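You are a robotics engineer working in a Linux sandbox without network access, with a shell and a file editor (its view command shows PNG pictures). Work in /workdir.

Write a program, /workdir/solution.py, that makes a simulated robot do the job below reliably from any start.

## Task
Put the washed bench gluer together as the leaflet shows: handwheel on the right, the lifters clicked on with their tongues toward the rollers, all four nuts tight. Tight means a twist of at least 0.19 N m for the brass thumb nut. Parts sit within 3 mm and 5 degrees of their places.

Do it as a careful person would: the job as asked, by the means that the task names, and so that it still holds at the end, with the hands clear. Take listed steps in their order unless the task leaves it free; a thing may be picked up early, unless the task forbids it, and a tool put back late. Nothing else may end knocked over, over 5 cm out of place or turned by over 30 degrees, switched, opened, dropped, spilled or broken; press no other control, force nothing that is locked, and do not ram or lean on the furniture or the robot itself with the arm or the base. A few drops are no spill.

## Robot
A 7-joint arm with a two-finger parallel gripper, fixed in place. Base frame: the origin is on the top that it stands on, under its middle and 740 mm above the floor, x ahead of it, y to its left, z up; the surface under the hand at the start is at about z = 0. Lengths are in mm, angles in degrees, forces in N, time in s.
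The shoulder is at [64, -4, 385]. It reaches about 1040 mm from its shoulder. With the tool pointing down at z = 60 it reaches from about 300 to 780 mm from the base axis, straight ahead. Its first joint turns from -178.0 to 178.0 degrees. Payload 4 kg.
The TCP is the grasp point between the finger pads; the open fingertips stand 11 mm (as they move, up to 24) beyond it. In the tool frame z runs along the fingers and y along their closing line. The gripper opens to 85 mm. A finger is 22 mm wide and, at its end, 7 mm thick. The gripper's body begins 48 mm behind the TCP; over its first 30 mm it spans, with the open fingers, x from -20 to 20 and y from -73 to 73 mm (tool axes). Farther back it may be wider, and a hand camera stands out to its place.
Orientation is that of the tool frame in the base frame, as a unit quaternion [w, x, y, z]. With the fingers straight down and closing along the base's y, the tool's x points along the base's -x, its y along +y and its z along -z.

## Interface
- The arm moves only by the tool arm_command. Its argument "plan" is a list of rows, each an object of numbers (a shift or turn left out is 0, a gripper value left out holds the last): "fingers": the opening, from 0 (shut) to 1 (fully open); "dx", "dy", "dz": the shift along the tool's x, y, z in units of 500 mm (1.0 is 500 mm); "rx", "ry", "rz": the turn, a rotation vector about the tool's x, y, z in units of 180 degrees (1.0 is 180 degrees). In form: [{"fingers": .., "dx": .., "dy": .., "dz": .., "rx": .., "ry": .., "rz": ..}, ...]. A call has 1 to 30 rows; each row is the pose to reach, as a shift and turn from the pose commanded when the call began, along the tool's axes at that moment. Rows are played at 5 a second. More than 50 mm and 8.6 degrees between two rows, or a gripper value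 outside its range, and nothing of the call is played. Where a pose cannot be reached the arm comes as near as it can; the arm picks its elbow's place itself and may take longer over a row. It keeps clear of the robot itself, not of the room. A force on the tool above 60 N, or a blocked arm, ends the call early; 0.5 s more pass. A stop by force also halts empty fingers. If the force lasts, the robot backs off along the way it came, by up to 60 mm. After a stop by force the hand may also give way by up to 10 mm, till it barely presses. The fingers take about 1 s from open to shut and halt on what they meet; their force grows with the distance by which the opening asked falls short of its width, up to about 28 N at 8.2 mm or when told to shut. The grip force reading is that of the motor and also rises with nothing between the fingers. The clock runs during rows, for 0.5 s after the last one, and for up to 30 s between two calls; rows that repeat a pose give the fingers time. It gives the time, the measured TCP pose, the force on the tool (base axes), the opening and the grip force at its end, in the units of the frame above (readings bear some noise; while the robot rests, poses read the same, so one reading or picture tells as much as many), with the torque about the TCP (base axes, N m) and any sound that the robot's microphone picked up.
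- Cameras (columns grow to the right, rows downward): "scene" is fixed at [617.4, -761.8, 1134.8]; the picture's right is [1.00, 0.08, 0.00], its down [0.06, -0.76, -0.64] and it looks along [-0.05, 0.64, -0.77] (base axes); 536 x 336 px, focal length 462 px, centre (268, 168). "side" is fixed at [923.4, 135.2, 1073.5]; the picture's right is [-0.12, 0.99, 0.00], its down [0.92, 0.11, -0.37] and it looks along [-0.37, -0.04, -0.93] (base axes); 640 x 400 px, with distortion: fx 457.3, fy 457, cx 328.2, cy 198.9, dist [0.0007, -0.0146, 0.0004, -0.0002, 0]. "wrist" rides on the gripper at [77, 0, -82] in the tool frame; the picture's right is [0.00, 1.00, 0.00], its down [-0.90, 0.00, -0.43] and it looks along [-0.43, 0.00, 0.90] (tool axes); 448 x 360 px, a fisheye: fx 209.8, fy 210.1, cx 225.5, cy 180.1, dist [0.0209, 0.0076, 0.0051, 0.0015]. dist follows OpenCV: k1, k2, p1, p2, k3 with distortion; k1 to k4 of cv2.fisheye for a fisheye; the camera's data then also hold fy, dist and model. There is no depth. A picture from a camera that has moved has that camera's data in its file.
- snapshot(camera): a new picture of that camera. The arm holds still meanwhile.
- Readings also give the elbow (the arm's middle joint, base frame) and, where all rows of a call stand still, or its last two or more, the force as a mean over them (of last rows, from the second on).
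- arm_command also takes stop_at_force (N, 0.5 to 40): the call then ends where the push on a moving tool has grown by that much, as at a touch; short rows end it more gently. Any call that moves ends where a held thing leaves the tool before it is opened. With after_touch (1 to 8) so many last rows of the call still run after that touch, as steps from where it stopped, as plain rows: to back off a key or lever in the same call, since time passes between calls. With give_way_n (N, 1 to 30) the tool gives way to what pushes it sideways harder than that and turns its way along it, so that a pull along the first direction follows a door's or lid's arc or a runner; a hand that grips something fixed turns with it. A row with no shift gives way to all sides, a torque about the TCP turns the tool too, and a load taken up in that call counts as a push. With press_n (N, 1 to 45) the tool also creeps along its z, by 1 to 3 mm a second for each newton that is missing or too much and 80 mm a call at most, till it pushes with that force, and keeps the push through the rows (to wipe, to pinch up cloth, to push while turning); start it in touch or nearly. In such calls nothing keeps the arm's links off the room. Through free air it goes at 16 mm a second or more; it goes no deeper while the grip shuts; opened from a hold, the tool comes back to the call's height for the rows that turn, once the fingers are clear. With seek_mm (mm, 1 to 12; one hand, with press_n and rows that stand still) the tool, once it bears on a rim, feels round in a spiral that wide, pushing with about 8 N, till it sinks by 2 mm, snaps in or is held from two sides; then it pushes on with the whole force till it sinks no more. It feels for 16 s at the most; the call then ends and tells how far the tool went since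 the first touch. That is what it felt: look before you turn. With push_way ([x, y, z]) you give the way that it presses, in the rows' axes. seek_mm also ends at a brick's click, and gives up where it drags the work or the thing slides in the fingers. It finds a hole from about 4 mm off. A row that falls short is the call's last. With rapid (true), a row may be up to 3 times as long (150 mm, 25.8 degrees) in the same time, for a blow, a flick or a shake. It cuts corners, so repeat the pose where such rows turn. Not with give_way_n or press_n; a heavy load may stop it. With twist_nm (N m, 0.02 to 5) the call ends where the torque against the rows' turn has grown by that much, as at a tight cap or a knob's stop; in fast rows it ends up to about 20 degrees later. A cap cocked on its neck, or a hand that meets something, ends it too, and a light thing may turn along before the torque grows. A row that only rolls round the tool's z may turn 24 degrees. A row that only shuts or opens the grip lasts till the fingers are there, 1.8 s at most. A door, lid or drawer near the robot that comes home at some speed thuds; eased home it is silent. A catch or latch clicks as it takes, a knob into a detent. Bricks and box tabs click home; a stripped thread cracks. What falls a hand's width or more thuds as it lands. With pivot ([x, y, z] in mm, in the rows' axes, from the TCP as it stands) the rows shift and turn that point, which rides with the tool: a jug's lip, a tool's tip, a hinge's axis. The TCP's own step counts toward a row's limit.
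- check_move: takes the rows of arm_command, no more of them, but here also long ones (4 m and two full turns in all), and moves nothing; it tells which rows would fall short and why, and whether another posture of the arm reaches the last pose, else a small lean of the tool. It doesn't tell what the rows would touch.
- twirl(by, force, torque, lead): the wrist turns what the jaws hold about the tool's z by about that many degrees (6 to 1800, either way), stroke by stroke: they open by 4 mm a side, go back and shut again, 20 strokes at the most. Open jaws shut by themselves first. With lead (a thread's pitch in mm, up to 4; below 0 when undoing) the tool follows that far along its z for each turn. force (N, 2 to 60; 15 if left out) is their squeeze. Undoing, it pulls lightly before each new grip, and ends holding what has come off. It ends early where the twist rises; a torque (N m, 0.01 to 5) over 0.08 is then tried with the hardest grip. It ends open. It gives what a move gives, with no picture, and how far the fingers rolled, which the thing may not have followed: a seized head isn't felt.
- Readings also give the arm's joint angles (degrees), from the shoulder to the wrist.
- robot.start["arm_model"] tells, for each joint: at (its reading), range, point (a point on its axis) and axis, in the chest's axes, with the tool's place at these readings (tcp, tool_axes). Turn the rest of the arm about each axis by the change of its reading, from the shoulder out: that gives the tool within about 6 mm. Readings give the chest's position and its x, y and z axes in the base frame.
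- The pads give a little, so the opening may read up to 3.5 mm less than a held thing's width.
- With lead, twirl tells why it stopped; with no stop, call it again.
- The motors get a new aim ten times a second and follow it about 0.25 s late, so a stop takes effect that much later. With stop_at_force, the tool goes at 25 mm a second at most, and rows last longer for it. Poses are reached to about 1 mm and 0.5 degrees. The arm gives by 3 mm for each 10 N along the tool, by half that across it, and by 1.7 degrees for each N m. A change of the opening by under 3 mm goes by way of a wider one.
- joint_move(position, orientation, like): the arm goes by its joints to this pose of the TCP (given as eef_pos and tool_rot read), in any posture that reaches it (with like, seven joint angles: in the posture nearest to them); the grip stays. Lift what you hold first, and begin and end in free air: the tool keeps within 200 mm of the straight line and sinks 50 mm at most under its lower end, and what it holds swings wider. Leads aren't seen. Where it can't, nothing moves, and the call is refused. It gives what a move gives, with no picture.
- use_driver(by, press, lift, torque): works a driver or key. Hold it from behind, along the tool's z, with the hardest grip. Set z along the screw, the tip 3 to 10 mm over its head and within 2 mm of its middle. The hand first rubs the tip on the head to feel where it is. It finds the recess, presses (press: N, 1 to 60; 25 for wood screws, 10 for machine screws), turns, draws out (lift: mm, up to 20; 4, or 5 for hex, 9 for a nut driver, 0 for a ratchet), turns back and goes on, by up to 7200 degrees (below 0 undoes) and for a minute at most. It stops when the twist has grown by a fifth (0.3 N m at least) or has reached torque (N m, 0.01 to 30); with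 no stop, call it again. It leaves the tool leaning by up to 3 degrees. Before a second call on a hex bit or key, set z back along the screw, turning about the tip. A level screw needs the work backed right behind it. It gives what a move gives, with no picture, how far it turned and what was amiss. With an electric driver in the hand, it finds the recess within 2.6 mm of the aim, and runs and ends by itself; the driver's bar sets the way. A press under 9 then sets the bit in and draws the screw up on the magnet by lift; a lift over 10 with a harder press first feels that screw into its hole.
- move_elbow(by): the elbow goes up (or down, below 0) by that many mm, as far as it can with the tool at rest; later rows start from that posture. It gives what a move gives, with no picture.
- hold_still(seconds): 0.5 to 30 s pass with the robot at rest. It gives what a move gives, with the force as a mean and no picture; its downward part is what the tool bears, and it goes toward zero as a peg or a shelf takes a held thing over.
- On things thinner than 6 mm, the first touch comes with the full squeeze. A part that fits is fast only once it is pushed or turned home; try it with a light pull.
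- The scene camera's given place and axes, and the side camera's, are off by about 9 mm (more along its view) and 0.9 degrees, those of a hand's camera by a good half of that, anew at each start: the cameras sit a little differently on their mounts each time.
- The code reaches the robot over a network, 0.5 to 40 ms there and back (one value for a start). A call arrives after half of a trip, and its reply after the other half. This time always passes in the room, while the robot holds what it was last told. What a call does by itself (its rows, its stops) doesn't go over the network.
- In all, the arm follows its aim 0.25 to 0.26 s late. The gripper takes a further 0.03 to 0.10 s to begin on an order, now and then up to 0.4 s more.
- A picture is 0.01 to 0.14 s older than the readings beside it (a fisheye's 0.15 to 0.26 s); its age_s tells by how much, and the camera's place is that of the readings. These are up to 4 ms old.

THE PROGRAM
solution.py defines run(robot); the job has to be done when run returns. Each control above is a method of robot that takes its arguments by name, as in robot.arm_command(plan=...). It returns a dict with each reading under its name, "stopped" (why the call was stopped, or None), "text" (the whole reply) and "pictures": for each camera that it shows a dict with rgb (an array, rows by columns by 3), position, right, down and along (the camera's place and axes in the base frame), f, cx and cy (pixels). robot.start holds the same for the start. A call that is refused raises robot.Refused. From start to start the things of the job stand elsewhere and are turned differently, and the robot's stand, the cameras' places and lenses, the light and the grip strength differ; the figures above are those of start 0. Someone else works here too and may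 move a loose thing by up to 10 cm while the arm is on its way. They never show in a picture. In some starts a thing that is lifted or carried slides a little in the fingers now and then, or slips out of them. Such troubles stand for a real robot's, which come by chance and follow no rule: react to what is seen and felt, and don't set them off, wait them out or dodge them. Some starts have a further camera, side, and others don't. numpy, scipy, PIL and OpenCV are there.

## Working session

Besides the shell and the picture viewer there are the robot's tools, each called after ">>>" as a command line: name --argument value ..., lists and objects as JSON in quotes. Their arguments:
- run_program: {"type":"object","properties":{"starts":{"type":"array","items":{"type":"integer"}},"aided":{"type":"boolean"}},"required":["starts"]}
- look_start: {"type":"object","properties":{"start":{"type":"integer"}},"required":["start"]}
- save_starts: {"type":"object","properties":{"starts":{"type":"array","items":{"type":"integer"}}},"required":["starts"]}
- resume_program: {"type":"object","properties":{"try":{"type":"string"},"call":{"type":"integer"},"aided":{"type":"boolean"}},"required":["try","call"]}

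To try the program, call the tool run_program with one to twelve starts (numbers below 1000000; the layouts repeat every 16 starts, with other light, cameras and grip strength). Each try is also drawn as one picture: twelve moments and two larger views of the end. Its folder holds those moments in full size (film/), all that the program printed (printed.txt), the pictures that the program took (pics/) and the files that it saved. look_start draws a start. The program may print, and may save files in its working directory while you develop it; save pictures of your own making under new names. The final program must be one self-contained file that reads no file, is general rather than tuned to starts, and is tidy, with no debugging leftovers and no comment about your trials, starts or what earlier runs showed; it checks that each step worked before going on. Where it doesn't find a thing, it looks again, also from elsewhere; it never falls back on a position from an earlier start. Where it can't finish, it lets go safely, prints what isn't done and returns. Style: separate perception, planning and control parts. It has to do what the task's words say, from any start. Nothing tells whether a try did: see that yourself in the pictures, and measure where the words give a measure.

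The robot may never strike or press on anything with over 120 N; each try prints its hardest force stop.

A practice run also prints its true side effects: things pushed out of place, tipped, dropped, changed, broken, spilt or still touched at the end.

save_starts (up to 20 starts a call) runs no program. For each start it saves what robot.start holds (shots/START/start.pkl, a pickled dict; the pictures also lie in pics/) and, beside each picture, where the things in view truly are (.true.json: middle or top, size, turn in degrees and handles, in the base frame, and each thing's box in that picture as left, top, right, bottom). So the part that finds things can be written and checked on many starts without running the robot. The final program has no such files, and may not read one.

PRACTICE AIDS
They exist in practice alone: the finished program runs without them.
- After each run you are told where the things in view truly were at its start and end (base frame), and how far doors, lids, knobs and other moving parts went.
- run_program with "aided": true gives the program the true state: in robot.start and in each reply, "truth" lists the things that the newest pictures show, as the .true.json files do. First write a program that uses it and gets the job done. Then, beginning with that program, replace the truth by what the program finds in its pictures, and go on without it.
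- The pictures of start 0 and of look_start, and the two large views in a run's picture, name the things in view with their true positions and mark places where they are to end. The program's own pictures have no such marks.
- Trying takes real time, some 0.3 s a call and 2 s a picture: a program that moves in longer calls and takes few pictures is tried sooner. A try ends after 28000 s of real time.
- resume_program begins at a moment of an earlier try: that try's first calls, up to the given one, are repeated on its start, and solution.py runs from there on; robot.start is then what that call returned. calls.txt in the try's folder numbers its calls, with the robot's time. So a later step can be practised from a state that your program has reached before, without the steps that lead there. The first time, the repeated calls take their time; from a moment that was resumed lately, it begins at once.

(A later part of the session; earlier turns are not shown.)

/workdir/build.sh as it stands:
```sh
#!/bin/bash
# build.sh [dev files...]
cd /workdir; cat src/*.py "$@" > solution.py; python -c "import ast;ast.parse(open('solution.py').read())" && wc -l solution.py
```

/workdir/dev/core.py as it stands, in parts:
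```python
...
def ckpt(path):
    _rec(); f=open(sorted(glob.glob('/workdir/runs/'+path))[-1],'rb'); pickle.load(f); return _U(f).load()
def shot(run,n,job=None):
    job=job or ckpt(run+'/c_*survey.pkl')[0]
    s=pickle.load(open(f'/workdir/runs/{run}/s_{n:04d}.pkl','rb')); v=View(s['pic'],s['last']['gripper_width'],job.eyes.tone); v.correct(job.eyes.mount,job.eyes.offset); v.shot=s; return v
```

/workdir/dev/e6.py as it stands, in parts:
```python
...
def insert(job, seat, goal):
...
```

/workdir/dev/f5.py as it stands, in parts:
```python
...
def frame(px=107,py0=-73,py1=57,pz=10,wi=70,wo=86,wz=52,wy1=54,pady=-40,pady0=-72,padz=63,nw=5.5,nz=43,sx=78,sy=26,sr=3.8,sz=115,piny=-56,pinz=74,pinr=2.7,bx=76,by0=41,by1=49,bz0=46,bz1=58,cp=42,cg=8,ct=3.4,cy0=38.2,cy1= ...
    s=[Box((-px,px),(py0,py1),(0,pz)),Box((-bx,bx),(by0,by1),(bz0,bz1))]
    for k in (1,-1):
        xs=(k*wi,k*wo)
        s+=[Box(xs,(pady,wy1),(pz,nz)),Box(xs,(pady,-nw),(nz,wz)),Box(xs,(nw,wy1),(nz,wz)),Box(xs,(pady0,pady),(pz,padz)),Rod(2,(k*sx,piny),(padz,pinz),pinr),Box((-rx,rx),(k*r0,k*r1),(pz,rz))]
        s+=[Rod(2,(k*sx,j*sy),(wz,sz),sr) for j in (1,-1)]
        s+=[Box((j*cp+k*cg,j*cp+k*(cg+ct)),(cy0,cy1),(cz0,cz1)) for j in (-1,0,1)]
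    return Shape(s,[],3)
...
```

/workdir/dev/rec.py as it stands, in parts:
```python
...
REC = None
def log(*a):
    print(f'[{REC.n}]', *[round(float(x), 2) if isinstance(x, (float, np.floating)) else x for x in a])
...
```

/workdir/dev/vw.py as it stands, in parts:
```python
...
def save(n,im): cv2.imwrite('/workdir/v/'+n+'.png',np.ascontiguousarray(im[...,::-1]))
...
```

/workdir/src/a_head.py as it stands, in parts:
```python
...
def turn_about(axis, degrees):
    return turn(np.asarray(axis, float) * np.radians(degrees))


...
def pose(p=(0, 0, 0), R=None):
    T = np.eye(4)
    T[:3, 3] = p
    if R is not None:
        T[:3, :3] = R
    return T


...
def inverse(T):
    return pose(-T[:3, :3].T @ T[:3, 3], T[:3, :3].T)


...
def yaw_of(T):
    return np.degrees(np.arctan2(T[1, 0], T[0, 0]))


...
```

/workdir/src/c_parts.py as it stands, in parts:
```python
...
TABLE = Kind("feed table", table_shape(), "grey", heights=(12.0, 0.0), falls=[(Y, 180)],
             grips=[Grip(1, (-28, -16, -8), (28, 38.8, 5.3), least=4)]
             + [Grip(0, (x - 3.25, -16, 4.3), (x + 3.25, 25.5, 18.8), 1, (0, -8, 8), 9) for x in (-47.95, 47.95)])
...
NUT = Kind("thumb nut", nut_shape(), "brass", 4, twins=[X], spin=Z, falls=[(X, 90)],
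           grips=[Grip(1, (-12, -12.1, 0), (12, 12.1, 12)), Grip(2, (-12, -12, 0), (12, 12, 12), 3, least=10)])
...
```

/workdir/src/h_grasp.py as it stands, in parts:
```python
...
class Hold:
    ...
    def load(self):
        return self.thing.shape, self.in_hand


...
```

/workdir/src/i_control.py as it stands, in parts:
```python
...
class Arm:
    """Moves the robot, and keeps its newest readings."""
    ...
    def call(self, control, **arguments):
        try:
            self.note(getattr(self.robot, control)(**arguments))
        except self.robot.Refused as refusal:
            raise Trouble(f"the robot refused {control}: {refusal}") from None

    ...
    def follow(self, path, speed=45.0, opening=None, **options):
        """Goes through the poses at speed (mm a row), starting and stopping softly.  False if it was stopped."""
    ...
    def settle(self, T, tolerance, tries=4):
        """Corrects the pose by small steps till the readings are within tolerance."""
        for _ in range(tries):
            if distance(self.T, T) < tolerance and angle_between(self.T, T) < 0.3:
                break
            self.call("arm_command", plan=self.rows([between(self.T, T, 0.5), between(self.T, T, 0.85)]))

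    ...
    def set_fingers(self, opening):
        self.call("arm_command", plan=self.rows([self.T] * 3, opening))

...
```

>>> resume_program --try "018_start1" --call 501

```text
start 1: the program ran to its end; ended at 926 s after 10 calls; force stops 0; side effects: none; picture: runs/019_start1/film.png
truly, at the start (base frame, mm): glue trough middle [676.0, 454.0, 14.0], turned -89.0 degrees; brass glue roller middle [609.0, 296.0, 25.0], turned 63.0 degrees; rubber feed roller middle [581.0, 229.0, 24.0], turned 63.0 degrees; blue bearing block middle [510.0, 414.0, 17.0], turned 113.0 degrees; black top strap middle [170.0, 335.0, 6.0], turned 44.0 degrees; blue bearing block middle [-72.0, 358.0, 17.0], turned 25.0 degrees; black top strap middle [0.0, 330.0, 6.0], turned -26.0 degrees; feed table middle [309.0, 221.0, 15.0], turned -168.0 degrees; brass thumb nut middle [341.0, 429.0, 6.0], turned 90.0 degrees; brass thumb nut middle [194.0, 439.0, 6.0], turned 1.0 degrees; brass thumb nut middle [97.0, 427.0, 6.0], turned 109.0 degrees; brass thumb nut middle [59.0, 365.0, 6.0], turned 121.0 degrees; white sheet lifter middle [402.0, 430.0, 12.0], turned 59.0 degrees; white sheet lifter middle [453.0, 475.0, 12.0], turned -80.0 degrees; white sheet lifter middle [270.0, 473.0, 12.0], turned 171.0 degrees; feed table rest middle [110.0, 225.0, 6.0], turned -180.0 degrees
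truly, at the end (base frame, mm): glue trough middle [365.0, 310.0, 24.0], turned -180.0 degrees; brass glue roller middle [359.0, 310.0, 48.0], turned 90.0 degrees; rubber feed roller middle [365.0, 310.0, 81.0], turned 90.0 degrees; blue bearing block middle [443.0, 310.0, 69.0], turned -180.0 degrees; black top strap middle [444.0, 310.0, 92.0], turned 0.0 degrees; blue bearing block middle [287.0, 309.0, 69.0], turned 1.0 degrees; black top strap middle [288.0, 309.0, 92.0], turned -180.0 degrees; feed table middle [365.0, 355.0, 73.0], turned -180.0 degrees; brass thumb nut middle [443.0, 284.0, 104.0], turned -66.0 degrees; brass thumb nut middle [194.0, 439.0, 6.0], turned 1.0 degrees; brass thumb nut middle [97.0, 427.0, 6.0], turned 109.0 degrees; brass thumb nut middle [59.0, 365.0, 6.0], turned 121.0 degrees; white sheet lifter middle [407.0, 276.0, 60.0], turned -180.0 degrees; white sheet lifter middle [323.0, 276.0, 61.0], turned -180.0 degrees; white sheet lifter middle [365.0, 275.0, 61.0], turned 180.0 degrees; roller rest middle [597.0, 261.0, 14.0], turned 153.0 degrees
ok real 37 calls 10
```

```bash
cd /workdir; cat runs/019_start1/log.txt | cut -c1-400
```

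```text
   [1] arm_comm 3 {} t=893.8 p=[442.7, 284.1, 127.9] f=[-0.5, -0.3, 0.7] m=[0.02, -0.01, -0.04] w=24.9 q7=-165 
   [2] arm_comm 4 {} t=895.1 p=[442.7, 284.1, 127.9] f=[0.5, 1.2, 0.5] m=[0.04, -0.01, 0.01] w=24.9 q7=-168 
[0.04, -0.01, 0.01] 34.0 -167.6
   [3] arm_comm 4 {} t=896.4 p=[442.6, 284.1, 127.9] f=[2.5, 0.9, 1.4] m=[-0.06, -0.04, -0.03] w=24.9 q7=-169 
[-0.06, -0.04, -0.03] 33.8 -169.2
   [4] arm_comm 4 {} t=897.8 p=[442.7, 284.0, 127.9] f=[0.1, -1.0, 0.0] m=[0.14, 0.01, -0.01] w=24.9 q7=-171 
[0.14, 0.01, -0.01] 33.7 -170.8
   [5] arm_comm 4 {} t=899.1 p=[442.7, 284.0, 127.8] f=[0.0, -0.1, 0.9] m=[0.07, 0.01, 0.01] w=24.9 q7=-172 
[0.07, 0.01, 0.01] 33.6 -172.3
   [6] arm_comm 4 {} t=900.4 p=[442.7, 284.0, 127.8] f=[0.4, -1.8, 0.7] m=[0.04, 0.01, -0.01] w=24.9 q7=-174 
[0.04, 0.01, -0.01] 33.5 -174.0
   [7] arm_comm 4 {} t=901.7 p=[442.7, 284.0, 127.8] f=[-0.4, 0.0, 1.1] m=[0.0, 0.0, -0.02] w=24.3 q7=-175 
[0.0, 0.0, -0.02] 33.4 -175.2
   [8] arm_comm 4 {} t=903.0 p=[442.5, 284.0, 127.8] f=[-0.2, -0.7, 0.0] m=[0.06, 0.01, -0.03] w=24.3 q7=-175 
[0.06, 0.01, -0.03] 33.6 -175.2
   [9] arm_comm 4 {} t=904.4 p=[442.5, 284.0, 127.8] f=[-0.6, -0.4, 0.3] m=[0.05, 0.05, -0.03] w=24.3 q7=-175 
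[0.05, 0.05, -0.03] 34.6 -175.0
clock: 904.4
eef_pos: [442.5, 284.0, 127.8]
tool_rot: [0.01, 0.121, 0.993, 0.004]
force: [-0.6, -0.4, 0.3]
mean force: [-0.26, 0.3, 0.58]
wrist_torque: [0.05, 0.05, -0.03]
gripper_width: 24.3
grip_force: 34.6
joint angles: [76.7, 65.5, 72.9, 103.0, -69.2, 68.2, -175.0]
elbow: [158.7, 371.9, 554.3]
joints allow a turn about the tool's z of: [0.0, -360.0]
chest position: [0.1, 0.3, 384.8]
chest axes: [[1.0, 0.0, 0.0], [0.0, 1.0, 0.0], [0.0, 0.0, 1.0]]
   [10] twirl 0 {'by': 200, 'lead': 1.25, 'torque': 0.21} t=926.1 p=[442.7, 284.3, 127.4] f=[1.3, -0.2, -0.7] m=[0.01, 0.01, 0.01] w=37.2 q7=-50 fingers rolled: 21.0 | strokes: 2 | stopped: the twist at the wrist rose to the torque asked for
clock: 926.1
eef_pos: [442.7, 284.3, 127.4]
tool_rot: [-0.001, 0.903, -0.429, 0.007]
force: [1.3, -0.2, -0.7]
mean force: [0.01, 0.09, 0.14]
wrist_torque: [0.01, 0.01, 0.01]
gripper_width: 37.2
grip_force: 0.1
joint angles: [63.6, 49.7, 42.8, 101.7, -44.6, 46.5, -49.5]
elbow: [209.8, 287.6, 652.1]
chest position: [0.1, 0.3, 384.8]
chest axes: [[1.0, 0.0, 0.0], [0.0, 1.0, 0.0], [0.0, 0.0, 1.0]]
fingers rolled: 21.0
strokes: 2
stopped: the twist at the wrist rose to the torque asked for
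```

```bash
cd /workdir; cat > dev/e7.py <<'EOF'

def nut(robot):
    r = robot.snapshot(camera='wrist')
    print('      NUT', [t for t in r.get('truth', []) if 'nut' in t['name'] and t['centre'][2] > 50])
@dev
def run(robot):
    REC.verbose = True
    arm = Arm(robot); nut(robot)
    arm.follow([arm.T @ pose(R=turn_about(Z, -a)) for a in range(20, 221, 20)])
    arm.call('twirl', by=640, lead=1.25, torque=0.1); nut(robot)
    arm.call('hold_still', seconds=0.5)
    arm.set_fingers(0)
    for i in range(12):
        arm.call('arm_command', plan=[{'rz': a / 180, 'dz': a / 360 * 1.25 / 500} for a in range(2, 21, 2)], twist_nm=0.05 + 0.03 * max(0, i - 3)); log('yaw', yaw_of(arm.T), arm.reply['grip_force']); nut(robot)
EOF
./build.sh dev/rec.py dev/e7.py
```

```text
1690 solution.py
```

>>> resume_program --try "017_start1" --call 500 --aided true

```text
start 1: the program ran to its end; ended at 904 s after 31 calls; force stops 0; side effects: gluer nut is still touched; picture: runs/020_start1/film.png
truly, at the start (base frame, mm): glue trough middle [676.0, 454.0, 14.0], turned -89.0 degrees; brass glue roller middle [609.0, 296.0, 25.0], turned 63.0 degrees; rubber feed roller middle [581.0, 229.0, 24.0], turned 63.0 degrees; blue bearing block middle [510.0, 414.0, 17.0], turned 113.0 degrees; black top strap middle [170.0, 335.0, 6.0], turned 44.0 degrees; blue bearing block middle [-72.0, 358.0, 17.0], turned 25.0 degrees; black top strap middle [0.0, 330.0, 6.0], turned -26.0 degrees; feed table middle [309.0, 221.0, 15.0], turned -168.0 degrees; brass thumb nut middle [341.0, 429.0, 6.0], turned 90.0 degrees; brass thumb nut middle [194.0, 439.0, 6.0], turned 1.0 degrees; brass thumb nut middle [97.0, 427.0, 6.0], turned 109.0 degrees; brass thumb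 nut middle [59.0, 365.0, 6.0], turned 121.0 degrees; white sheet lifter middle [402.0, 430.0, 12.0], turned 59.0 degrees; white sheet lifter middle [453.0, 475.0, 12.0], turned -80.0 degrees; white sheet lifter middle [270.0, 473.0, 12.0], turned 171.0 degrees; feed table rest middle [110.0, 225.0, 6.0], turned -180.0 degrees
truly, at the end (base frame, mm): glue trough middle [365.0, 310.0, 24.0], turned -180.0 degrees; brass glue roller middle [359.0, 310.0, 48.0], turned 90.0 degrees; rubber feed roller middle [365.0, 310.0, 81.0], turned 90.0 degrees; blue bearing block middle [443.0, 310.0, 69.0], turned -180.0 degrees; black top strap middle [444.0, 310.0, 92.0], turned 0.0 degrees; blue bearing block middle [287.0, 309.0, 69.0], turned 1.0 degrees; black top strap middle [288.0, 309.0, 92.0], turned -180.0 degrees; feed table middle [365.0, 355.0, 73.0], turned -180.0 degrees; brass thumb nut middle [443.0, 284.0, 104.0], turned 86.0 degrees; brass thumb nut middle [194.0, 439.0, 6.0], turned 1.0 degrees; brass thumb nut middle [97.0, 427.0, 6.0], turned 109.0 degrees; brass thumb nut middle [59.0, 365.0, 6.0], turned 121.0 degrees; white sheet lifter middle [407.0, 276.0, 60.0], turned -180.0 degrees; white sheet lifter middle [323.0, 276.0, 61.0], turned -180.0 degrees; white sheet lifter middle [365.0, 275.0, 61.0], turned 180.0 degrees; roller rest middle [597.0, 261.0, 14.0], turned 153.0 degrees
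ok real 141 calls 31
```

```bash
cd /workdir; cat runs/020_start1/log.txt | cut -c1-330
```

```text
      NUT [{'name': 'brass thumb nut', 'centre': [443.0, 284.0, 107.0], 'size': [25.0, 25.0, 12.0], 'yaw': -176.0, 'tilt': 0, 'foot_top_z': [101.0, 113.0]}]
   [2] arm_comm 18 {} t=823.8 p=[442.4, 284.4, 130.7] f=[-0.5, -0.3, 0.5] m=[-0.02, -0.01, 0.0] w=37.9 q7=-64 
   [3] arm_comm 18 {} t=827.9 p=[443.3, 283.8, 130.1] f=[0.0, 0.4, 1.1] m=[0.02, -0.01, 0.0] w=37.9 q7=17 
   [4] twirl 0 {'by': 640, 'lead': 1.25, 'torque': 0.1} t=875.8 p=[442.2, 283.9, 128.4] f=[0.1, 0.1, -0.4] m=[0.0, -0.02, 0.01] w=37.1 q7=-56 fingers rolled: 640.0 | strokes: 5
      NUT [{'name': 'brass thumb nut', 'centre': [443.0, 284.0, 105.0], 'size': [25.0, 25.0, 12.0], 'yaw': -102.0, 'tilt': 0, 'foot_top_z': [99.0, 111.0]}]
   [6] hold_sti 0 {'seconds': 0.5} t=876.9 p=[442.2, 283.9, 128.4] f=[0.5, 0.2, -0.6] m=[-0.01, 0.0, -0.01] w=37.1 q7=-56 
   [7] arm_comm 3 {} t=878.4 p=[442.2, 284.0, 128.4] f=[0.0, 0.9, 1.5] m=[-0.01, -0.01, 0.0] w=24.4 q7=-56 
   [8] arm_comm 10 {'twist_nm': 0.05} t=881.3 p=[442.3, 284.1, 128.3] f=[0.3, -1.0, 1.0] m=[-0.03, -0.01, -0.03] w=24.4 q7=-70 
[8] yaw -50.06 34.0
      NUT [{'name': 'brass thumb nut', 'centre': [443.0, 284.0, 105.0], 'size': [25.0, 25.0, 12.0], 'yaw': -123.0, 'tilt': 0, 'foot_top_z': [99.0, 111.0]}]
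   [10] arm_comm 10 {'twist_nm': 0.05} t=883.9 p=[442.5, 284.2, 128.3] f=[0.3, 0.3, 0.4] m=[-0.03, 0.02, 0.0] w=24.4 q7=-85 
[10] yaw -70.21 33.5
      NUT [{'name': 'brass thumb nut', 'centre': [443.0, 284.0, 105.0], 'size': [25.0, 25.0, 12.0], 'yaw': -143.0, 'tilt': 0, 'foot_top_z': [99.0, 111.0]}]
   [12] arm_comm 10 {'twist_nm': 0.05} t=886.4 p=[442.6, 284.3, 128.2] f=[0.8, 0.0, -0.4] m=[0.06, 0.04, -0.03] w=24.4 q7=-100 
[12] yaw -90.16 33.6
      NUT [{'name': 'brass thumb nut', 'centre': [443.0, 284.0, 105.0], 'size': [25.0, 25.0, 12.0], 'yaw': -163.0, 'tilt': 0, 'foot_top_z': [99.0, 111.0]}]
   [14] arm_comm 10 {'twist_nm': 0.05} t=889.0 p=[442.7, 284.2, 128.2] f=[1.6, 2.1, -0.2] m=[0.07, 0.02, -0.02] w=24.4 q7=-116 
[14] yaw -110.19 33.9
      NUT [{'name': 'brass thumb nut', 'centre': [443.0, 284.0, 105.0], 'size': [25.0, 25.0, 12.0], 'yaw': 177.0, 'tilt': 0, 'foot_top_z': [99.0, 111.0]}]
   [16] arm_comm 10 {'twist_nm': 0.08} t=891.6 p=[442.9, 284.2, 128.1] f=[3.1, 1.3, -0.4] m=[0.07, -0.06, -0.03] w=24.4 q7=-132 
[16] yaw -130.09 33.3
      NUT [{'name': 'brass thumb nut', 'centre': [443.0, 284.0, 105.0], 'size': [25.0, 25.0, 12.0], 'yaw': 156.0, 'tilt': 0, 'foot_top_z': [99.0, 111.0]}]
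   [18] arm_comm 10 {'twist_nm': 0.11} t=894.2 p=[443.0, 284.1, 128.0] f=[0.8, 0.2, 0.0] m=[0.02, 0.0, -0.03] w=24.4 q7=-148 
[18] yaw -150.2 34.2
      NUT [{'name': 'brass thumb nut', 'centre': [443.0, 284.0, 105.0], 'size': [25.0, 25.0, 12.0], 'yaw': 136.0, 'tilt': 0, 'foot_top_z': [99.0, 111.0]}]
   [20] arm_comm 10 {'twist_nm': 0.14} t=896.7 p=[443.0, 283.9, 127.9] f=[4.1, 0.7, -0.7] m=[0.03, -0.07, 0.01] w=24.4 q7=-165 
[20] yaw -170.13 33.7
      NUT [{'name': 'brass thumb nut', 'centre': [443.0, 284.0, 105.0], 'size': [25.0, 25.0, 12.0], 'yaw': 116.0, 'tilt': 0, 'foot_top_z': [99.0, 111.0]}]
   [22] arm_comm 10 {'twist_nm': 0.16999999999999998} t=899.3 p=[443.0, 283.8, 127.9] f=[0.5, -2.6, 0.2] m=[-0.01, 0.01, -0.01] w=24.1 q7=-176 
[22] yaw 170.01 34.0
      NUT [{'name': 'brass thumb nut', 'centre': [443.0, 284.0, 104.0], 'size': [25.0, 25.0, 12.0], 'yaw': 96.0, 'tilt': 0, 'foot_top_z': [98.0, 110.0]}]
   [24] arm_comm 10 {'twist_nm': 0.2} t=901.3 p=[442.9, 283.5, 128.2] f=[5.1, -2.5, 0.5] m=[0.01, -0.05, -0.01] w=24.1 q7=-175 out of reach, approached as far as the arm can: row 7 (row 7: joint 7 at its end (1 is at the shoulder); short by 2.0 mm and 4.0 degrees)
[24] yaw 159.84 34.0
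      NUT [{'name': 'brass thumb nut', 'centre': [443.0, 284.0, 104.0], 'size': [25.0, 25.0, 12.0], 'yaw': 86.0, 'tilt': 0, 'foot_top_z': [98.0, 110.0]}]
   [26] arm_comm 10 {'twist_nm': 0.22999999999999998} t=902.3 p=[442.9, 283.6, 128.2] f=[7.4, -1.1, 0.9] m=[0.02, -0.09, 0.01] w=24.1 q7=-175 out of reach, approached as far as the arm can: row 2 (row 2: joint 7 at its end (1 is at the shoulder); short by 1.0 mm and 4.0 degrees)
[26] yaw 159.95 33.6
      NUT [{'name': 'brass thumb nut', 'centre': [443.0, 284.0, 104.0], 'size': [25.0, 25.0, 12.0], 'yaw': 86.0, 'tilt': 0, 'foot_top_z': [98.0, 110.0]}]
   [28] arm_comm 10 {'twist_nm': 0.26} t=903.2 p=[442.8, 283.6, 128.2] f=[7.3, -3.5, 0.5] m=[-0.04, -0.12, 0.05] w=24.1 q7=-175 out of reach, approached as far as the arm can: row 2 (row 2: joint 7 at its end (1 is at the shoulder); short by 1.0 mm and 4.0 degrees)
[28] yaw 159.95 33.4
      NUT [{'name': 'brass thumb nut', 'centre': [443.0, 284.0, 104.0], 'size': [25.0, 25.0, 12.0], 'yaw': 86.0, 'tilt': 0, 'foot_top_z': [98.0, 110.0]}]
   [30] arm_comm 10 {'twist_nm': 0.29} t=904.2 p=[442.8, 283.6, 128.2] f=[9.6, -1.9, 0.7] m=[-0.18, -0.13, -0.01] w=24.1 q7=-175 out of reach, approached as far as the arm can: row 2 (row 2: joint 7 at its end (1 is at the shoulder); short by 1.0 mm and 4.0 degrees)
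[30] yaw 160.06 33.7
      NUT [{'name': 'brass thumb nut', 'centre': [443.0, 284.0, 104.0], 'size': [25.0, 25.0, 12.0], 'yaw': 86.0, 'tilt': 0, 'foot_top_z': [98.0, 110.0]}]
```

```bash
cd /workdir; tail -12 runs/020_start1/calls.txt; cat > dev/e7.py <<'EOF'

def nut(robot):
    r = robot.snapshot(camera='wrist')
    print('      NUT', [t['yaw'] for t in r.get('truth', []) if 'nut' in t['name'] and t['centre'][2] > 50])
@dev
def run(robot):
    REC.verbose = True
    arm = Arm(robot)
    arm.set_fingers(37)
    arm.follow([arm.T @ pose(R=turn_about(Z, -a)) for a in range(20, 271, 10)])
    arm.settle(pose((442.6, 284.0, 127.7), turn_about(Z, yaw_of(arm.T)) @ np.diag([1., -1, -1])), 0.4)
    arm.set_fingers(0); nut(robot)
    arm.call('arm_command', plan=[{'rz': a / 180, 'dz': a / 360 * 1.25 / 500} for a in range(10, 141, 10)], twist_nm=0.1); nut(robot)
    for i in range(16):
        arm.call('arm_command', plan=[{'rz': a / 180} for a in (1, 2, 3, 3, 3)]); log('yaw', yaw_of(arm.T), arm.reply['grip_force']); nut(robot)
EOF
./build.sh dev/rec.py dev/e7.py
```

```text
520 896.7 s arm_command
521 896.8 s snapshot
522 899.3 s arm_command
523 899.3 s snapshot
524 901.3 s arm_command
525 901.4 s snapshot
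526 902.3 s arm_command
527 902.3 s snapshot
528 903.2 s arm_command
529 903.3 s snapshot
530 904.2 s arm_command
531 904.2 s snapshot
1691 solution.py
```

>>> resume_program --try "020_start1" --call 523 --aided true

```text
start 1: the program ran to its end; ended at 945 s after 43 calls; force stops 0; side effects: gluer nut is still touched; picture: runs/021_start1/film.png
truly, at the start (base frame, mm): glue trough middle [676.0, 454.0, 14.0], turned -89.0 degrees; brass glue roller middle [609.0, 296.0, 25.0], turned 63.0 degrees; rubber feed roller middle [581.0, 229.0, 24.0], turned 63.0 degrees; blue bearing block middle [510.0, 414.0, 17.0], turned 113.0 degrees; black top strap middle [170.0, 335.0, 6.0], turned 44.0 degrees; blue bearing block middle [-72.0, 358.0, 17.0], turned 25.0 degrees; black top strap middle [0.0, 330.0, 6.0], turned -26.0 degrees; feed table middle [309.0, 221.0, 15.0], turned -168.0 degrees; brass thumb nut middle [341.0, 429.0, 6.0], turned 90.0 degrees; brass thumb nut middle [194.0, 439.0, 6.0], turned 1.0 degrees; brass thumb nut middle [97.0, 427.0, 6.0], turned 109.0 degrees; brass thumb nut middle [59.0, 365.0, 6.0], turned 121.0 degrees; white sheet lifter middle [402.0, 430.0, 12.0], turned 59.0 degrees; white sheet lifter middle [453.0, 475.0, 12.0], turned -80.0 degrees; white sheet lifter middle [270.0, 473.0, 12.0], turned 171.0 degrees; feed table rest middle [110.0, 225.0, 6.0], turned -180.0 degrees
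truly, at the end (base frame, mm): glue trough middle [365.0, 310.0, 24.0], turned -180.0 degrees; brass glue roller middle [359.0, 310.0, 48.0], turned 90.0 degrees; rubber feed roller middle [365.0, 310.0, 81.0], turned 90.0 degrees; blue bearing block middle [443.0, 310.0, 69.0], turned -180.0 degrees; black top strap middle [444.0, 310.0, 92.0], turned 0.0 degrees; blue bearing block middle [287.0, 309.0, 69.0], turned 1.0 degrees; black top strap middle [288.0, 309.0, 92.0], turned -180.0 degrees; feed table middle [365.0, 355.0, 73.0], turned -180.0 degrees; brass thumb nut middle [443.0, 284.0, 104.0], turned -73.0 degrees; brass thumb nut middle [194.0, 439.0, 6.0], turned 1.0 degrees; brass thumb nut middle [97.0, 427.0, 6.0], turned 109.0 degrees; brass thumb nut middle [59.0, 365.0, 6.0], turned 121.0 degrees; white sheet lifter middle [407.0, 276.0, 60.0], turned -180.0 degrees; white sheet lifter middle [323.0, 276.0, 61.0], turned -180.0 degrees; white sheet lifter middle [365.0, 275.0, 61.0], turned 180.0 degrees; roller rest middle [597.0, 261.0, 14.0], turned 153.0 degrees
ok real 107 calls 43
```

```bash
cd /workdir; cat runs/021_start1/log.txt | cut -c1-230
```

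```text
   [1] arm_comm 3 {} t=900.6 p=[442.1, 284.3, 127.7] f=[0.4, -0.3, -0.6] m=[-0.01, 0.0, 0.01] w=37.5 q7=-176 
   [2] arm_comm 21 {} t=905.4 p=[442.5, 283.7, 127.5] f=[0.3, -0.3, 0.0] m=[-0.01, 0.03, 0.01] w=37.5 q7=-59 
   [3] arm_comm 21 {} t=910.1 p=[441.7, 284.2, 127.6] f=[0.0, 0.0, 0.6] m=[-0.03, -0.02, 0.0] w=37.5 q7=40 
   [4] arm_comm 2 {} t=911.0 p=[442.6, 284.4, 127.5] f=[-0.2, 0.0, -0.2] m=[0.01, 0.0, 0.03] w=37.5 q7=40 
   [5] arm_comm 2 {} t=912.0 p=[442.5, 284.4, 127.3] f=[0.1, -0.9, 0.7] m=[-0.02, 0.02, 0.02] w=37.5 q7=41 
   [6] arm_comm 2 {} t=912.9 p=[442.6, 284.2, 128.4] f=[-0.4, 0.4, 0.1] m=[0.0, -0.01, 0.01] w=37.5 q7=41 
   [7] arm_comm 2 {} t=913.8 p=[443.1, 283.5, 127.3] f=[-0.4, 0.4, 0.4] m=[-0.01, -0.02, 0.03] w=37.5 q7=41 
   [8] arm_comm 3 {} t=915.4 p=[443.0, 283.5, 127.3] f=[-0.8, -0.4, 0.1] m=[-0.02, 0.02, -0.03] w=23.8 q7=41 
      NUT [96.0]
   [10] arm_comm 14 {'twist_nm': 0.1} t=918.8 p=[442.7, 284.4, 126.8] f=[-1.8, 3.0, 1.1] m=[-0.04, 0.03, 0.05] w=23.8 q7=-64 
      NUT [-44.0]
   [12] arm_comm 5 {} t=920.4 p=[442.8, 284.4, 126.8] f=[-0.1, 0.8, 0.2] m=[0.01, -0.02, -0.04] w=23.8 q7=-67 
[12] yaw -62.77 34.2
      NUT [-47.0]
   [14] arm_comm 5 {} t=921.9 p=[442.8, 284.4, 126.8] f=[-0.5, 1.2, 0.3] m=[0.01, -0.01, 0.03] w=23.8 q7=-69 
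[14] yaw -65.66 34.2
      NUT [-50.0]
   [16] arm_comm 5 {} t=923.5 p=[442.8, 284.4, 126.8] f=[0.9, -0.2, -0.6] m=[0.0, 0.03, 0.07] w=23.8 q7=-72 
[16] yaw -68.81 34.3
      NUT [-53.0]
   [18] arm_comm 5 {} t=925.0 p=[442.8, 284.4, 126.8] f=[-1.2, 2.6, 0.2] m=[0.01, -0.01, 0.09] w=23.8 q7=-74 
[18] yaw -71.7 33.9
      NUT [-56.0]
   [20] arm_comm 5 {} t=926.6 p=[442.9, 284.4, 126.8] f=[-2.8, 2.5, 1.4] m=[-0.01, -0.03, 0.1] w=24.8 q7=-76 
[20] yaw -74.79 33.2
      NUT [-59.0]
   [22] arm_comm 5 {} t=928.1 p=[442.9, 284.3, 126.8] f=[-1.9, 2.6, 0.0] m=[0.04, -0.06, 0.11] w=24.8 q7=-78 
[22] yaw -77.66 33.6
      NUT [-62.0]
   [24] arm_comm 5 {} t=929.6 p=[443.0, 284.4, 126.7] f=[-0.4, 3.0, 0.0] m=[0.08, -0.08, 0.13] w=24.8 q7=-81 
[24] yaw -80.67 33.6
      NUT [-64.0]
   [26] arm_comm 5 {} t=931.2 p=[443.0, 284.4, 126.7] f=[-0.9, -0.6, 0.0] m=[0.03, 0.03, 0.17] w=24.8 q7=-83 
[26] yaw -83.51 33.9
      NUT [-67.0]
   [28] arm_comm 5 {} t=932.8 p=[443.1, 284.1, 126.7] f=[-0.9, 2.1, 0.0] m=[-0.01, -0.1, 0.2] w=24.8 q7=-85 
[28] yaw -86.35 33.9
      NUT [-69.0]
   [30] arm_comm 5 {} t=934.3 p=[443.1, 284.1, 126.7] f=[-0.5, -0.8, 1.3] m=[0.01, 0.12, 0.35] w=24.8 q7=-88 
[30] yaw -89.51 33.9
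      NUT [-71.0]
   [32] arm_comm 5 {} t=935.9 p=[442.8, 283.7, 126.8] f=[2.4, 0.6, 0.5] m=[-0.03, -0.22, 0.21] w=24.8 q7=-91 
[32] yaw -92.43 34.0
      NUT [-72.0]
   [34] arm_comm 5 {} t=937.4 p=[442.7, 283.7, 126.7] f=[1.9, 0.3, 0.0] m=[0.0, 0.0, 0.2] w=24.7 q7=-93 
[34] yaw -95.59 34.4
      NUT [-72.0]
   [36] arm_comm 5 {} t=939.7 p=[442.7, 283.6, 126.7] f=[0.6, 0.3, 0.5] m=[-0.08, -0.12, 0.18] w=24.7 q7=-96 
[36] yaw -98.6 33.8
      NUT [-73.0]
   [38] arm_comm 5 {} t=942.0 p=[442.7, 283.6, 126.9] f=[1.4, -0.9, -0.4] m=[0.05, 0.12, 0.11] w=24.7 q7=-99 
[38] yaw -101.77 33.9
      NUT [-73.0]
   [40] arm_comm 5 {} t=943.6 p=[442.7, 283.6, 127.2] f=[1.1, 0.7, -0.3] m=[-0.03, -0.07, 0.09] w=24.7 q7=-101 
[40] yaw -104.7 33.6
      NUT [-73.0]
   [42] arm_comm 5 {} t=945.1 p=[442.7, 283.6, 127.5] f=[1.9, 0.2, 0.6] m=[-0.02, -0.03, 0.12] w=24.7 q7=-104 
[42] yaw -107.73 33.6
      NUT [-73.0]
```

```bash
cd /workdir; tail -2 runs/021_start1/calls.txt; cat > dev/e7.py <<'EOF'

def nut(robot):
    r = robot.snapshot(camera='wrist')
    print('      NUT', [t['yaw'] for t in r.get('truth', []) if 'nut' in t['name'] and t['centre'][2] > 50])
@dev
def run(robot):
    REC.verbose = True
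    arm = Arm(robot)
    def back():
        arm.set_fingers(37)
        arm.follow([arm.T @ pose(R=turn_about(Z, -a)) for a in range(10, 81, 10)])
        arm.settle(pose((442.6, 284.0, 127.0), turn_about(Z, yaw_of(arm.T)) @ np.diag([1., -1, -1])), 0.6)
    back()
    for tq in (0.22, 0.25, 0.3, 0.4):
        arm.call('twirl', by=60, force=60, lead=1.25, torque=tq); nut(robot)
    for tq, step in ((0.2, 2), (0.25, 2), (0.3, 2), (0.3, 8), (0.4, 8), (0.5, 20)):
        if arm.reply['joint angles'][6] < -60: back()
        arm.set_fingers(0); y = yaw_of(arm.T)
        arm.call('arm_command', plan=[{'rz': a / 180} for a in range(step, 41, step)], twist_nm=tq); log('rolled', y - yaw_of(arm.T)); nut(robot)
        arm.set_fingers(37)
EOF
./build.sh dev/rec.py dev/e7.py
```

```text
565 945.1 s arm_command
566 945.1 s snapshot
1696 solution.py
```

>>> resume_program --try "021_start1" --call 566 --aided true

```text
start 1: the program ran to its end; ended at 1054 s after 51 calls; force stops 0; side effects: none; picture: runs/022_start1/film.png
truly, at the start (base frame, mm): glue trough middle [676.0, 454.0, 14.0], turned -89.0 degrees; brass glue roller middle [609.0, 296.0, 25.0], turned 63.0 degrees; rubber feed roller middle [581.0, 229.0, 24.0], turned 63.0 degrees; blue bearing block middle [510.0, 414.0, 17.0], turned 113.0 degrees; black top strap middle [170.0, 335.0, 6.0], turned 44.0 degrees; blue bearing block middle [-72.0, 358.0, 17.0], turned 25.0 degrees; black top strap middle [0.0, 330.0, 6.0], turned -26.0 degrees; feed table middle [309.0, 221.0, 15.0], turned -168.0 degrees; brass thumb nut middle [341.0, 429.0, 6.0], turned 90.0 degrees; brass thumb nut middle [194.0, 439.0, 6.0], turned 1.0 degrees; brass thumb nut middle [97.0, 427.0, 6.0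], turned 109.0 degrees; brass thumb nut middle [59.0, 365.0, 6.0], turned 121.0 degrees; white sheet lifter middle [402.0, 430.0, 12.0], turned 59.0 degrees; white sheet lifter middle [453.0, 475.0, 12.0], turned -80.0 degrees; white sheet lifter middle [270.0, 473.0, 12.0], turned 171.0 degrees; feed table rest middle [110.0, 225.0, 6.0], turned -180.0 degrees
truly, at the end (base frame, mm): glue trough middle [365.0, 310.0, 24.0], turned -180.0 degrees; brass glue roller middle [359.0, 310.0, 48.0], turned 90.0 degrees; rubber feed roller middle [365.0, 310.0, 81.0], turned 90.0 degrees; blue bearing block middle [443.0, 310.0, 69.0], turned -180.0 degrees; black top strap middle [444.0, 310.0, 92.0], turned 0.0 degrees; blue bearing block middle [287.0, 309.0, 69.0], turned 1.0 degrees; black top strap middle [288.0, 309.0, 92.0], turned -180.0 degrees; feed table middle [365.0, 355.0, 73.0], turned -180.0 degrees; brass thumb nut middle [443.0, 284.0, 104.0], turned -76.0 degrees; brass thumb nut middle [194.0, 439.0, 6.0], turned 1.0 degrees; brass thumb nut middle [97.0, 427.0, 6.0], turned 109.0 degrees; brass thumb nut middle [59.0, 365.0, 6.0], turned 121.0 degrees; white sheet lifter middle [407.0, 276.0, 60.0], turned -180.0 degrees; white sheet lifter middle [323.0, 276.0, 61.0], turned -180.0 degrees; white sheet lifter middle [365.0, 275.0, 61.0], turned 180.0 degrees; roller rest middle [597.0, 261.0, 14.0], turned 153.0 degrees
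ok real 141 calls 51
```

```bash
cd /workdir; cat runs/022_start1/log.txt | cut -c1-290
```

```text
   [1] arm_comm 3 {} t=947.2 p=[443.1, 283.6, 126.9] f=[0.4, -0.3, -0.6] m=[-0.01, 0.0, 0.01] w=37.1 q7=-104 
   [2] arm_comm 15 {} t=950.8 p=[443.5, 283.5, 127.4] f=[-0.2, 0.8, 0.2] m=[0.0, 0.01, -0.01] w=37.1 q7=-39 
   [3] arm_comm 2 {} t=951.7 p=[442.0, 283.8, 127.5] f=[0.0, 0.0, 0.6] m=[-0.03, -0.02, 0.0] w=37.1 q7=-39 
   [4] arm_comm 2 {} t=952.6 p=[442.9, 284.5, 126.4] f=[-0.2, 0.0, -0.2] m=[0.01, 0.0, 0.03] w=37.1 q7=-40 
   [5] arm_comm 2 {} t=953.6 p=[442.1, 284.0, 126.9] f=[-0.2, 0.4, 0.4] m=[0.03, 0.02, 0.01] w=37.1 q7=-39 
   [6] arm_comm 2 {} t=954.5 p=[442.3, 283.8, 127.7] f=[-0.6, -0.1, -0.7] m=[-0.02, 0.03, 0.01] w=37.1 q7=-40 
   [7] twirl 0 {'by': 60, 'force': 60, 'lead': 1.25, 'torque': 0.22} t=966.9 p=[442.7, 284.3, 127.6] f=[0.0, -0.5, -0.3] m=[-0.01, -0.01, 0.0] w=37.6 q7=-44 fingers rolled: 2.0 | strokes: 2 | stopped: the twist at the wrist rose to the torque asked for
      NUT [-73.0]
   [9] twirl 0 {'by': 60, 'force': 60, 'lead': 1.25, 'torque': 0.25} t=974.5 p=[442.9, 284.3, 127.7] f=[0.1, -0.5, -0.4] m=[0.04, -0.03, 0.03] w=37.1 q7=-96 fingers rolled: 60.0 | strokes: 1
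      NUT [-73.0]
   [11] twirl 0 {'by': 60, 'force': 60, 'lead': 1.25, 'torque': 0.3} t=982.0 p=[442.6, 284.0, 127.5] f=[0.3, 0.2, 0.2] m=[0.01, -0.03, -0.02] w=37.1 q7=-150 fingers rolled: 60.0 | strokes: 1
      NUT [-74.0]
   [13] twirl 0 {'by': 60, 'force': 60, 'lead': 1.25, 'torque': 0.4} t=997.8 p=[443.2, 284.3, 127.4] f=[-0.1, 0.4, 0.2] m=[-0.01, -0.01, -0.02] w=37.0 q7=-164 fingers rolled: 60.0 | strokes: 1
      NUT [-74.0]
   [15] arm_comm 3 {} t=998.9 p=[443.2, 284.3, 127.4] f=[0.4, -0.6, 0.9] m=[-0.02, 0.0, -0.01] w=37.0 q7=-164 
   [16] arm_comm 15 {} t=1002.5 p=[443.0, 284.5, 127.1] f=[-1.4, -0.4, 0.3] m=[0.01, 0.01, -0.03] w=37.0 q7=-100 
   [17] arm_comm 2 {} t=1003.4 p=[442.3, 283.2, 127.4] f=[0.4, 0.1, -0.3] m=[-0.01, 0.0, 0.01] w=37.0 q7=-100 
   [18] arm_comm 2 {} t=1004.3 p=[442.8, 284.0, 127.4] f=[0.6, -0.3, 0.3] m=[0.01, -0.02, -0.03] w=37.0 q7=-100 
   [19] arm_comm 3 {} t=1005.9 p=[442.9, 284.1, 127.3] f=[0.5, 0.0, 0.3] m=[0.07, -0.15, 0.01] w=24.5 q7=-100 
   [20] arm_comm 20 {'twist_nm': 0.2} t=1006.9 p=[442.9, 284.4, 127.3] f=[1.2, -0.8, 1.2] m=[0.0, 0.01, -0.15] w=23.9 q7=-102 stopped in row 3: the torque grew by the amount asked; the commanded pose is now the measured one
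[20] rolled 2.51
      NUT [-74.0]
   [22] arm_comm 3 {} t=1008.3 p=[442.9, 284.5, 127.3] f=[0.4, 0.0, 0.6] m=[-0.01, 0.0, -0.01] w=37.2 q7=-101 
   [23] arm_comm 3 {} t=1009.4 p=[442.9, 284.4, 127.3] f=[0.5, -0.7, -0.4] m=[0.0, -0.03, -0.03] w=37.2 q7=-101 
   [24] arm_comm 15 {} t=1012.9 p=[443.0, 284.5, 127.4] f=[-0.8, -0.9, 0.0] m=[0.0, 0.0, 0.03] w=37.2 q7=-41 
   [25] arm_comm 2 {} t=1013.9 p=[442.3, 283.9, 127.1] f=[0.5, -0.4, 0.0] m=[-0.02, 0.03, 0.01] w=37.2 q7=-41 
   [26] arm_comm 2 {} t=1014.8 p=[442.8, 283.8, 127.2] f=[-0.1, 0.3, -0.7] m=[-0.01, -0.03, -0.02] w=37.2 q7=-41 
   [27] arm_comm 3 {} t=1016.3 p=[442.1, 284.2, 127.2] f=[-1.1, -1.3, -0.5] m=[-0.04, -0.05, 0.14] w=24.5 q7=-41 
   [28] arm_comm 20 {'twist_nm': 0.25} t=1020.1 p=[442.4, 284.2, 127.2] f=[-0.6, 0.0, 0.2] m=[0.03, -0.02, -0.08] w=24.6 q7=-58 stopped in row 13: the torque grew by the amount asked; the commanded pose is now the measured one
[28] rolled 23.23
      NUT [-74.0]
   [30] arm_comm 3 {} t=1021.5 p=[442.4, 284.2, 127.2] f=[0.1, 0.2, -0.1] m=[-0.02, 0.02, -0.01] w=37.4 q7=-58 
   [31] arm_comm 3 {} t=1023.0 p=[442.4, 284.2, 127.2] f=[-0.3, -0.2, 1.3] m=[-0.12, 0.09, 0.06] w=24.3 q7=-58 
   [32] arm_comm 20 {'twist_nm': 0.3} t=1028.7 p=[442.8, 284.7, 127.0] f=[-0.7, 1.5, -0.2] m=[0.04, 0.0, 0.24] w=24.9 q7=-88 
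[32] rolled 39.29
      NUT [-75.0]
   [34] arm_comm 3 {} t=1030.0 p=[442.8, 284.7, 126.9] f=[-0.1, 0.1, -0.1] m=[0.04, -0.03, -0.01] w=37.0 q7=-88 
   [35] arm_comm 3 {} t=1031.2 p=[442.8, 284.7, 127.0] f=[-0.1, 0.3, 0.6] m=[-0.01, 0.0, 0.02] w=37.0 q7=-88 
   [36] arm_comm 15 {} t=1034.7 p=[442.7, 284.3, 127.0] f=[0.2, 0.9, 0.4] m=[-0.01, 0.02, 0.02] w=37.0 q7=-29 
   [37] arm_comm 3 {} t=1036.2 p=[442.6, 284.0, 127.0] f=[-0.2, -0.6, 0.8] m=[-0.18, -0.07, -0.07] w=24.9 q7=-29 
   [38] arm_comm 5 {'twist_nm': 0.3} t=1038.2 p=[442.4, 284.3, 127.0] f=[0.3, 0.2, 0.6] m=[-0.04, 0.01, 0.28] w=24.4 q7=-58 
[38] rolled 39.73
      NUT [-75.0]
   [40] arm_comm 3 {} t=1039.7 p=[442.4, 284.3, 126.9] f=[0.2, 0.1, -0.5] m=[-0.01, 0.02, 0.0] w=37.3 q7=-58 
   [41] arm_comm 3 {} t=1041.2 p=[442.4, 284.3, 127.0] f=[0.4, -0.6, -0.1] m=[0.13, -0.11, 0.06] w=24.2 q7=-58 
   [42] arm_comm 5 {'twist_nm': 0.4} t=1043.6 p=[442.7, 284.7, 127.1] f=[0.2, 1.6, -0.4] m=[0.01, -0.01, 0.21] w=24.8 q7=-87 
[42] rolled 39.72
      NUT [-76.0]
   [44] arm_comm 3 {} t=1044.9 p=[442.7, 284.6, 127.1] f=[0.0, 0.2, -0.6] m=[0.0, -0.01, -0.04] w=36.7 q7=-88 
   [45] arm_comm 3 {} t=1046.0 p=[442.7, 284.7, 127.1] f=[-0.1, -0.2, 0.6] m=[0.01, 0.0, 0.0] w=36.7 q7=-88 
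   [46] arm_comm 15 {} t=1049.6 p=[442.6, 284.0, 127.8] f=[0.5, 0.5, 0.0] m=[-0.03, 0.0, -0.01] w=36.7 q7=-29 
   [47] arm_comm 2 {} t=1050.5 p=[442.3, 284.2, 126.6] f=[-0.6, 0.2, 0.0] m=[0.01, -0.01, 0.03] w=36.7 q7=-29 
   [48] arm_comm 3 {} t=1052.0 p=[442.4, 283.9, 126.7] f=[-0.9, -2.0, -0.3] m=[0.1, 0.0, -0.15] w=24.8 q7=-29 
   [49] arm_comm 2 {'twist_nm': 0.5} t=1053.1 p=[442.2, 284.5, 126.7] f=[0.2, -0.9, 0.1] m=[0.02, 0.04, 0.2] w=24.2 q7=-57 
[49] rolled 39.61
      NUT [-76.0]
   [51] arm_comm 3 {} t=1054.4 p=[442.2, 284.5, 126.7] f=[-0.3, 0.0, 0.5] m=[-0.01, 0.01, -0.01] w=37.3 q7=-57 
```

```bash
cd /workdir; grep -rhoE "grip_force.{0,8}|g=[0-9.]+" runs/00*_start0/*.txt runs/01[234]_start0/*.txt | sort | uniq -c | sort -k2 | tail -20; python - <<'EOF'
import pickle,glob
for r in ('003_start0','004_start0','005_start0','006_start0','007_start0','012_start0','013_start0','014_start0','016_start1','009_start4'):
    g=[]
    for f in glob.glob(f'/workdir/runs/{r}/s_*.pkl'):
        s=pickle.load(open(f,'rb')); g.append((s['last']['grip_force'],s['last']['gripper_width']))
    print(r,sorted(g)[-6:])
EOF
```

```text
      1 grip_force', 'join
      1 grip_force: 0.1
003_start0 []
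004_start0 []
005_start0 []
006_start0 []
007_start0 []
012_start0 [(0.0, 84.9), (0.0, 84.9), (0.1, 84.9)]
013_start0 [(0.1, 84.9), (0.1, 84.9), (0.2, 84.9), (0.2, 84.9), (23.2, 2.6), (23.4, 2.6)]
014_start0 [(23.8, 2.7), (24.2, 2.7), (27.3, 39.4), (27.7, 13.8), (27.7, 39.4), (28.1, 13.8)]
016_start1 [(33.7, 70.3), (33.9, 8.1), (34.2, 13.9), (34.2, 13.9), (34.4, 24.6), (34.5, 13.9)]
009_start4 []
```

```bash
cd /workdir; awk '/CHECKPOINT over2/,/CHECKPOINT done4/' runs/016_start1/log.txt | grep -v "   fit" | cut -c1-330; awk '/CHECKPOINT done4/,/CHECKPOINT done5/' runs/016_start1/log.txt | cut -c1-300
```

```text
[168] CHECKPOINT over2
[168] start [ 0.14 -0.35 18.96] ang 0.15 F [-0.5 -0.3  0.2]
   [169] arm_comm 11 {'stop_at_force': 5.0} t=241.9 p=[365.1, 265.1, 99.8] f=[-0.4, -0.4, 1.4] m=[-0.02, 0.03, 0.01] w=13.9 q7=45 stopped in row 7: TOUCHong as the tool got
[169] down [ 0.21 -0.28 10.3 ] ang 0.35 F [0.4 0.4 1.4]
   [170] arm_comm 3 {'press_n': 15.0, 'push_way': [0.0070538833868642944, 0.004273140928627944, 0.9999659909195755], 'seek_mm': 3.0} t=248.4 p=[364.9, 263.9, 89.8] f=[-0.7, 1.7, 1.4] m=[-0.01, -0.06, 0.05] w=13.9 q7=44 the tool went since the first touch: [-0.1, -1.4, -9.7] | heard: snap | stopped in row 3: it sank and bears aga
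[170] seek [0.37 0.54 0.43] ang 0.72 F [ 0.69 -1.7   1.4 ]
   [171] arm_comm 9 {'stop_at_force': 3.0} t=249.9 p=[365.3, 263.7, 91.0] f=[-0.2, -0.9, 1.4] m=[0.01, 0.0, 0.01] w=13.9 q7=45 heard: pop | stopped in row 5: TOUCHong as the tool got
[171] pull [-0.03  0.74  1.63] ang 0.72 F [0.21 0.9  1.4 ]
[177] verify [ 0.23 -0.12  2.02] 0.66 0.93 0.73
[178] CHECKPOINT done2
[182] hover sheet lifter [404.32 495.44  12.06] moved 0.78 0.39 score 0.92
[188] grip 13.9 14.0 off [-0.38 -0.78  0.47] force [ 0.4 -0.3  0. ]
[191] held 0.88 w 13.9 force [0.  0.6 0. ]
[195] held 0.86 w 13.9 force [ 0.6 -0.1 -0.2]
[195] frame refit [ 0.41  0.38 -0.  ] -0.01
[199] CHECKPOINT over3
[199] start [ 0.42  0.66 18.5 ] ang 0.55 F [-0.1 -0.4 -0.2]
   [200] arm_comm 11 {'stop_at_force': 5.0} t=290.1 p=[407.1, 261.6, 88.6] f=[-1.8, -1.8, -2.6] m=[0.07, -0.06, -0.03] w=13.9 q7=50 heard: snap | stopped in row 11: TOUCHong as the tool got
[200] down [0.11 0.74 0.36] ang 0.11 F [ 1.81  1.79 -2.6 ]
   [201] arm_comm 9 {'stop_at_force': 3.0} t=291.5 p=[407.0, 261.7, 88.6] f=[-1.1, -0.6, -1.2] m=[0.01, -0.01, -0.04] w=13.9 q7=50 stopped in row 4: TOUCHong as the tool got
[201] pull [0.11 0.72 0.32] ang 0.19 F [ 1.1   0.59 -1.2 ]
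[207] verify [ 0.35 -0.03  2.  ] 1.52 0.92 0.63
[208] CHECKPOINT done3
[212] hover sheet lifter [452.6  475.05  11.95] moved 0.48 0.34 score 0.88
[217] grip 13.9 14.0 off [0.67 0.04 0.87] force [0.1 0.2 0.5]
[220] held 0.46 w 13.9 force [ 0.3 -0.8 -0.7]
[225] held 0.91 w 13.9 force [-0.5 -0.1 -0.5]
[225] frame refit [ 0.52 -0.36  0.  ] -0.04
[228] CHECKPOINT over4
[228] start [-0.    0.12 18.38] ang 0.29 F [ 0.5 -0.   0.4]
   [229] arm_comm 11 {'stop_at_force': 5.0} t=330.7 p=[322.9, 260.2, 91.6] f=[0.7, 0.6, -2.5] m=[0.0, 0.01, 0.0] w=13.9 q7=-117 heard: snap | stopped in row 11: TOUCHong as the tool got
[229] down [ 0.45 -0.6   1.29] ang 0.4 F [-0.7 -0.6 -2.5]
   [230] arm_comm 9 {'stop_at_force': 3.0} t=333.0 p=[323.3, 260.1, 96.4] f=[0.2, 0.7, -0.1] m=[0.02, 0.0, 0.01] w=13.9 q7=-117 heard: pop
[230] pull [ 0.01 -0.54  6.12] ang 0.43 F [-0.2 -0.7 -0.1]
[236] verify [ 0.62 -0.27  2.33] 0.81 0.86 0.6
[237] CHECKPOINT done4
[237] CHECKPOINT done4
[243] hover feed table [308.11 220.98  14.67] moved 0.98 0.38 score 0.81
[247] grip 8.0 6.5 off [0.16 0.   0.67] force [ 0.2 -0.8  0.6]
[250]    fit 0.15 0.18 [ 0.56 -0.    0.  ] [ 0.  0. -0.]
[250]    fit 0.18 0.22 [-0.11 -0.    1.68] [ 0.    0.74 -0.  ]
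[250] held 0.18 w 9.4 force [-1.5 -0.5 -3.2]
[250] TROUBLE the feed table is not in the fingers as it was taken
   [252] arm_comm 19 {'stop_at_force': 15.0} t=366.7 p=[258.6, 217.0, 137.8] f=[0.1, 0.0, 0.5] m=[-0.02, -0.04, -0.01] w=0.3 q7=15 stopped in row 13: the held thing left the tool; the commanded pose is now the measured one
[261] hover feed table [291.31 225.73  14.56] moved 0.4 0.18 score 0.87
[267] grip 8.1 6.5 off [ 0.29  0.44 -0.36] force [0.8 0.  1. ]
[270]    fit 0.57 0.75 [-0.75 -0.    0.  ] [ 0.  0. -0.]
[270]    fit 0.75 0.76 [-0.84 -0.    0.06] [ 0.    0.76 -0.  ]
[270] held 0.75 w 8.1 force [-0.2 -1.5 -0.7]
[275]    fit 0.76 0.79 [-0.05  0.    0.  ] [ 0.  0. -0.]
[275]    fit 0.79 0.81 [-0.19  0.    0.14] [ 0.    1.02 -0.  ]
[275] held 0.79 w 8.1 force [ 0.2  1.1 -1.3]
[275] frame refit [-0.32  0.28  0.  ] 0.1
[279] CHECKPOINT over5
[279] start [-0.31  0.65 13.16] ang 0.42 F [ 0.1  0.1 -1.4]
   [280] arm_comm 9 {'stop_at_force': 5.0} t=402.4 p=[412.9, 361.6, 94.4] f=[0.4, -1.0, 0.4] m=[-0.02, 0.02, -0.01] w=8.1 q7=43 stopped in row 9: TOUCHong as the tool got
[280] down [-0.46  0.27  0.58] ang 0.06 F [-0.39  1.    0.4 ]
[286] verify [-0.33  0.09 -0.11] 0.43 0.79 0.75
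[287] CHECKPOINT done5
```

```bash
cd /workdir; cat > /tmp/a.py <<'EOF'
import sys; sys.path.insert(0,'/workdir/dev')
exec(open('/workdir/dev/core.py').read())
job,_=ckpt('016_start1/c_0237*')
ims=[cv2.resize(shot('016_start1',n,job).rgb.astype(np.uint8),None,fx=1.5,fy=1.5) for n in (243,250,261,270)]
save('a',np.vstack([np.hstack(ims[:2]),np.hstack(ims[2:])]))
t=[t for t in job.scene.loose if t.kind is TABLE][0]; print(t.T, t.score)
print(inverse(job.scene.frame.T)@t.T)
EOF
python /tmp/a.py
```

```text
[[ -0.98   0.21  -0.01 306.51]
 [ -0.21  -0.97  -0.11 232.61]
 [ -0.03  -0.11   0.99   6.6 ]
 [  0.     0.     0.     1.  ]] 0.757441335114413
[[ 0.98 -0.21  0.01 58.88]
 [ 0.2   0.97  0.11 76.83]
 [-0.03 -0.11  0.99  6.58]
 [ 0.    0.    0.    1.  ]]
```

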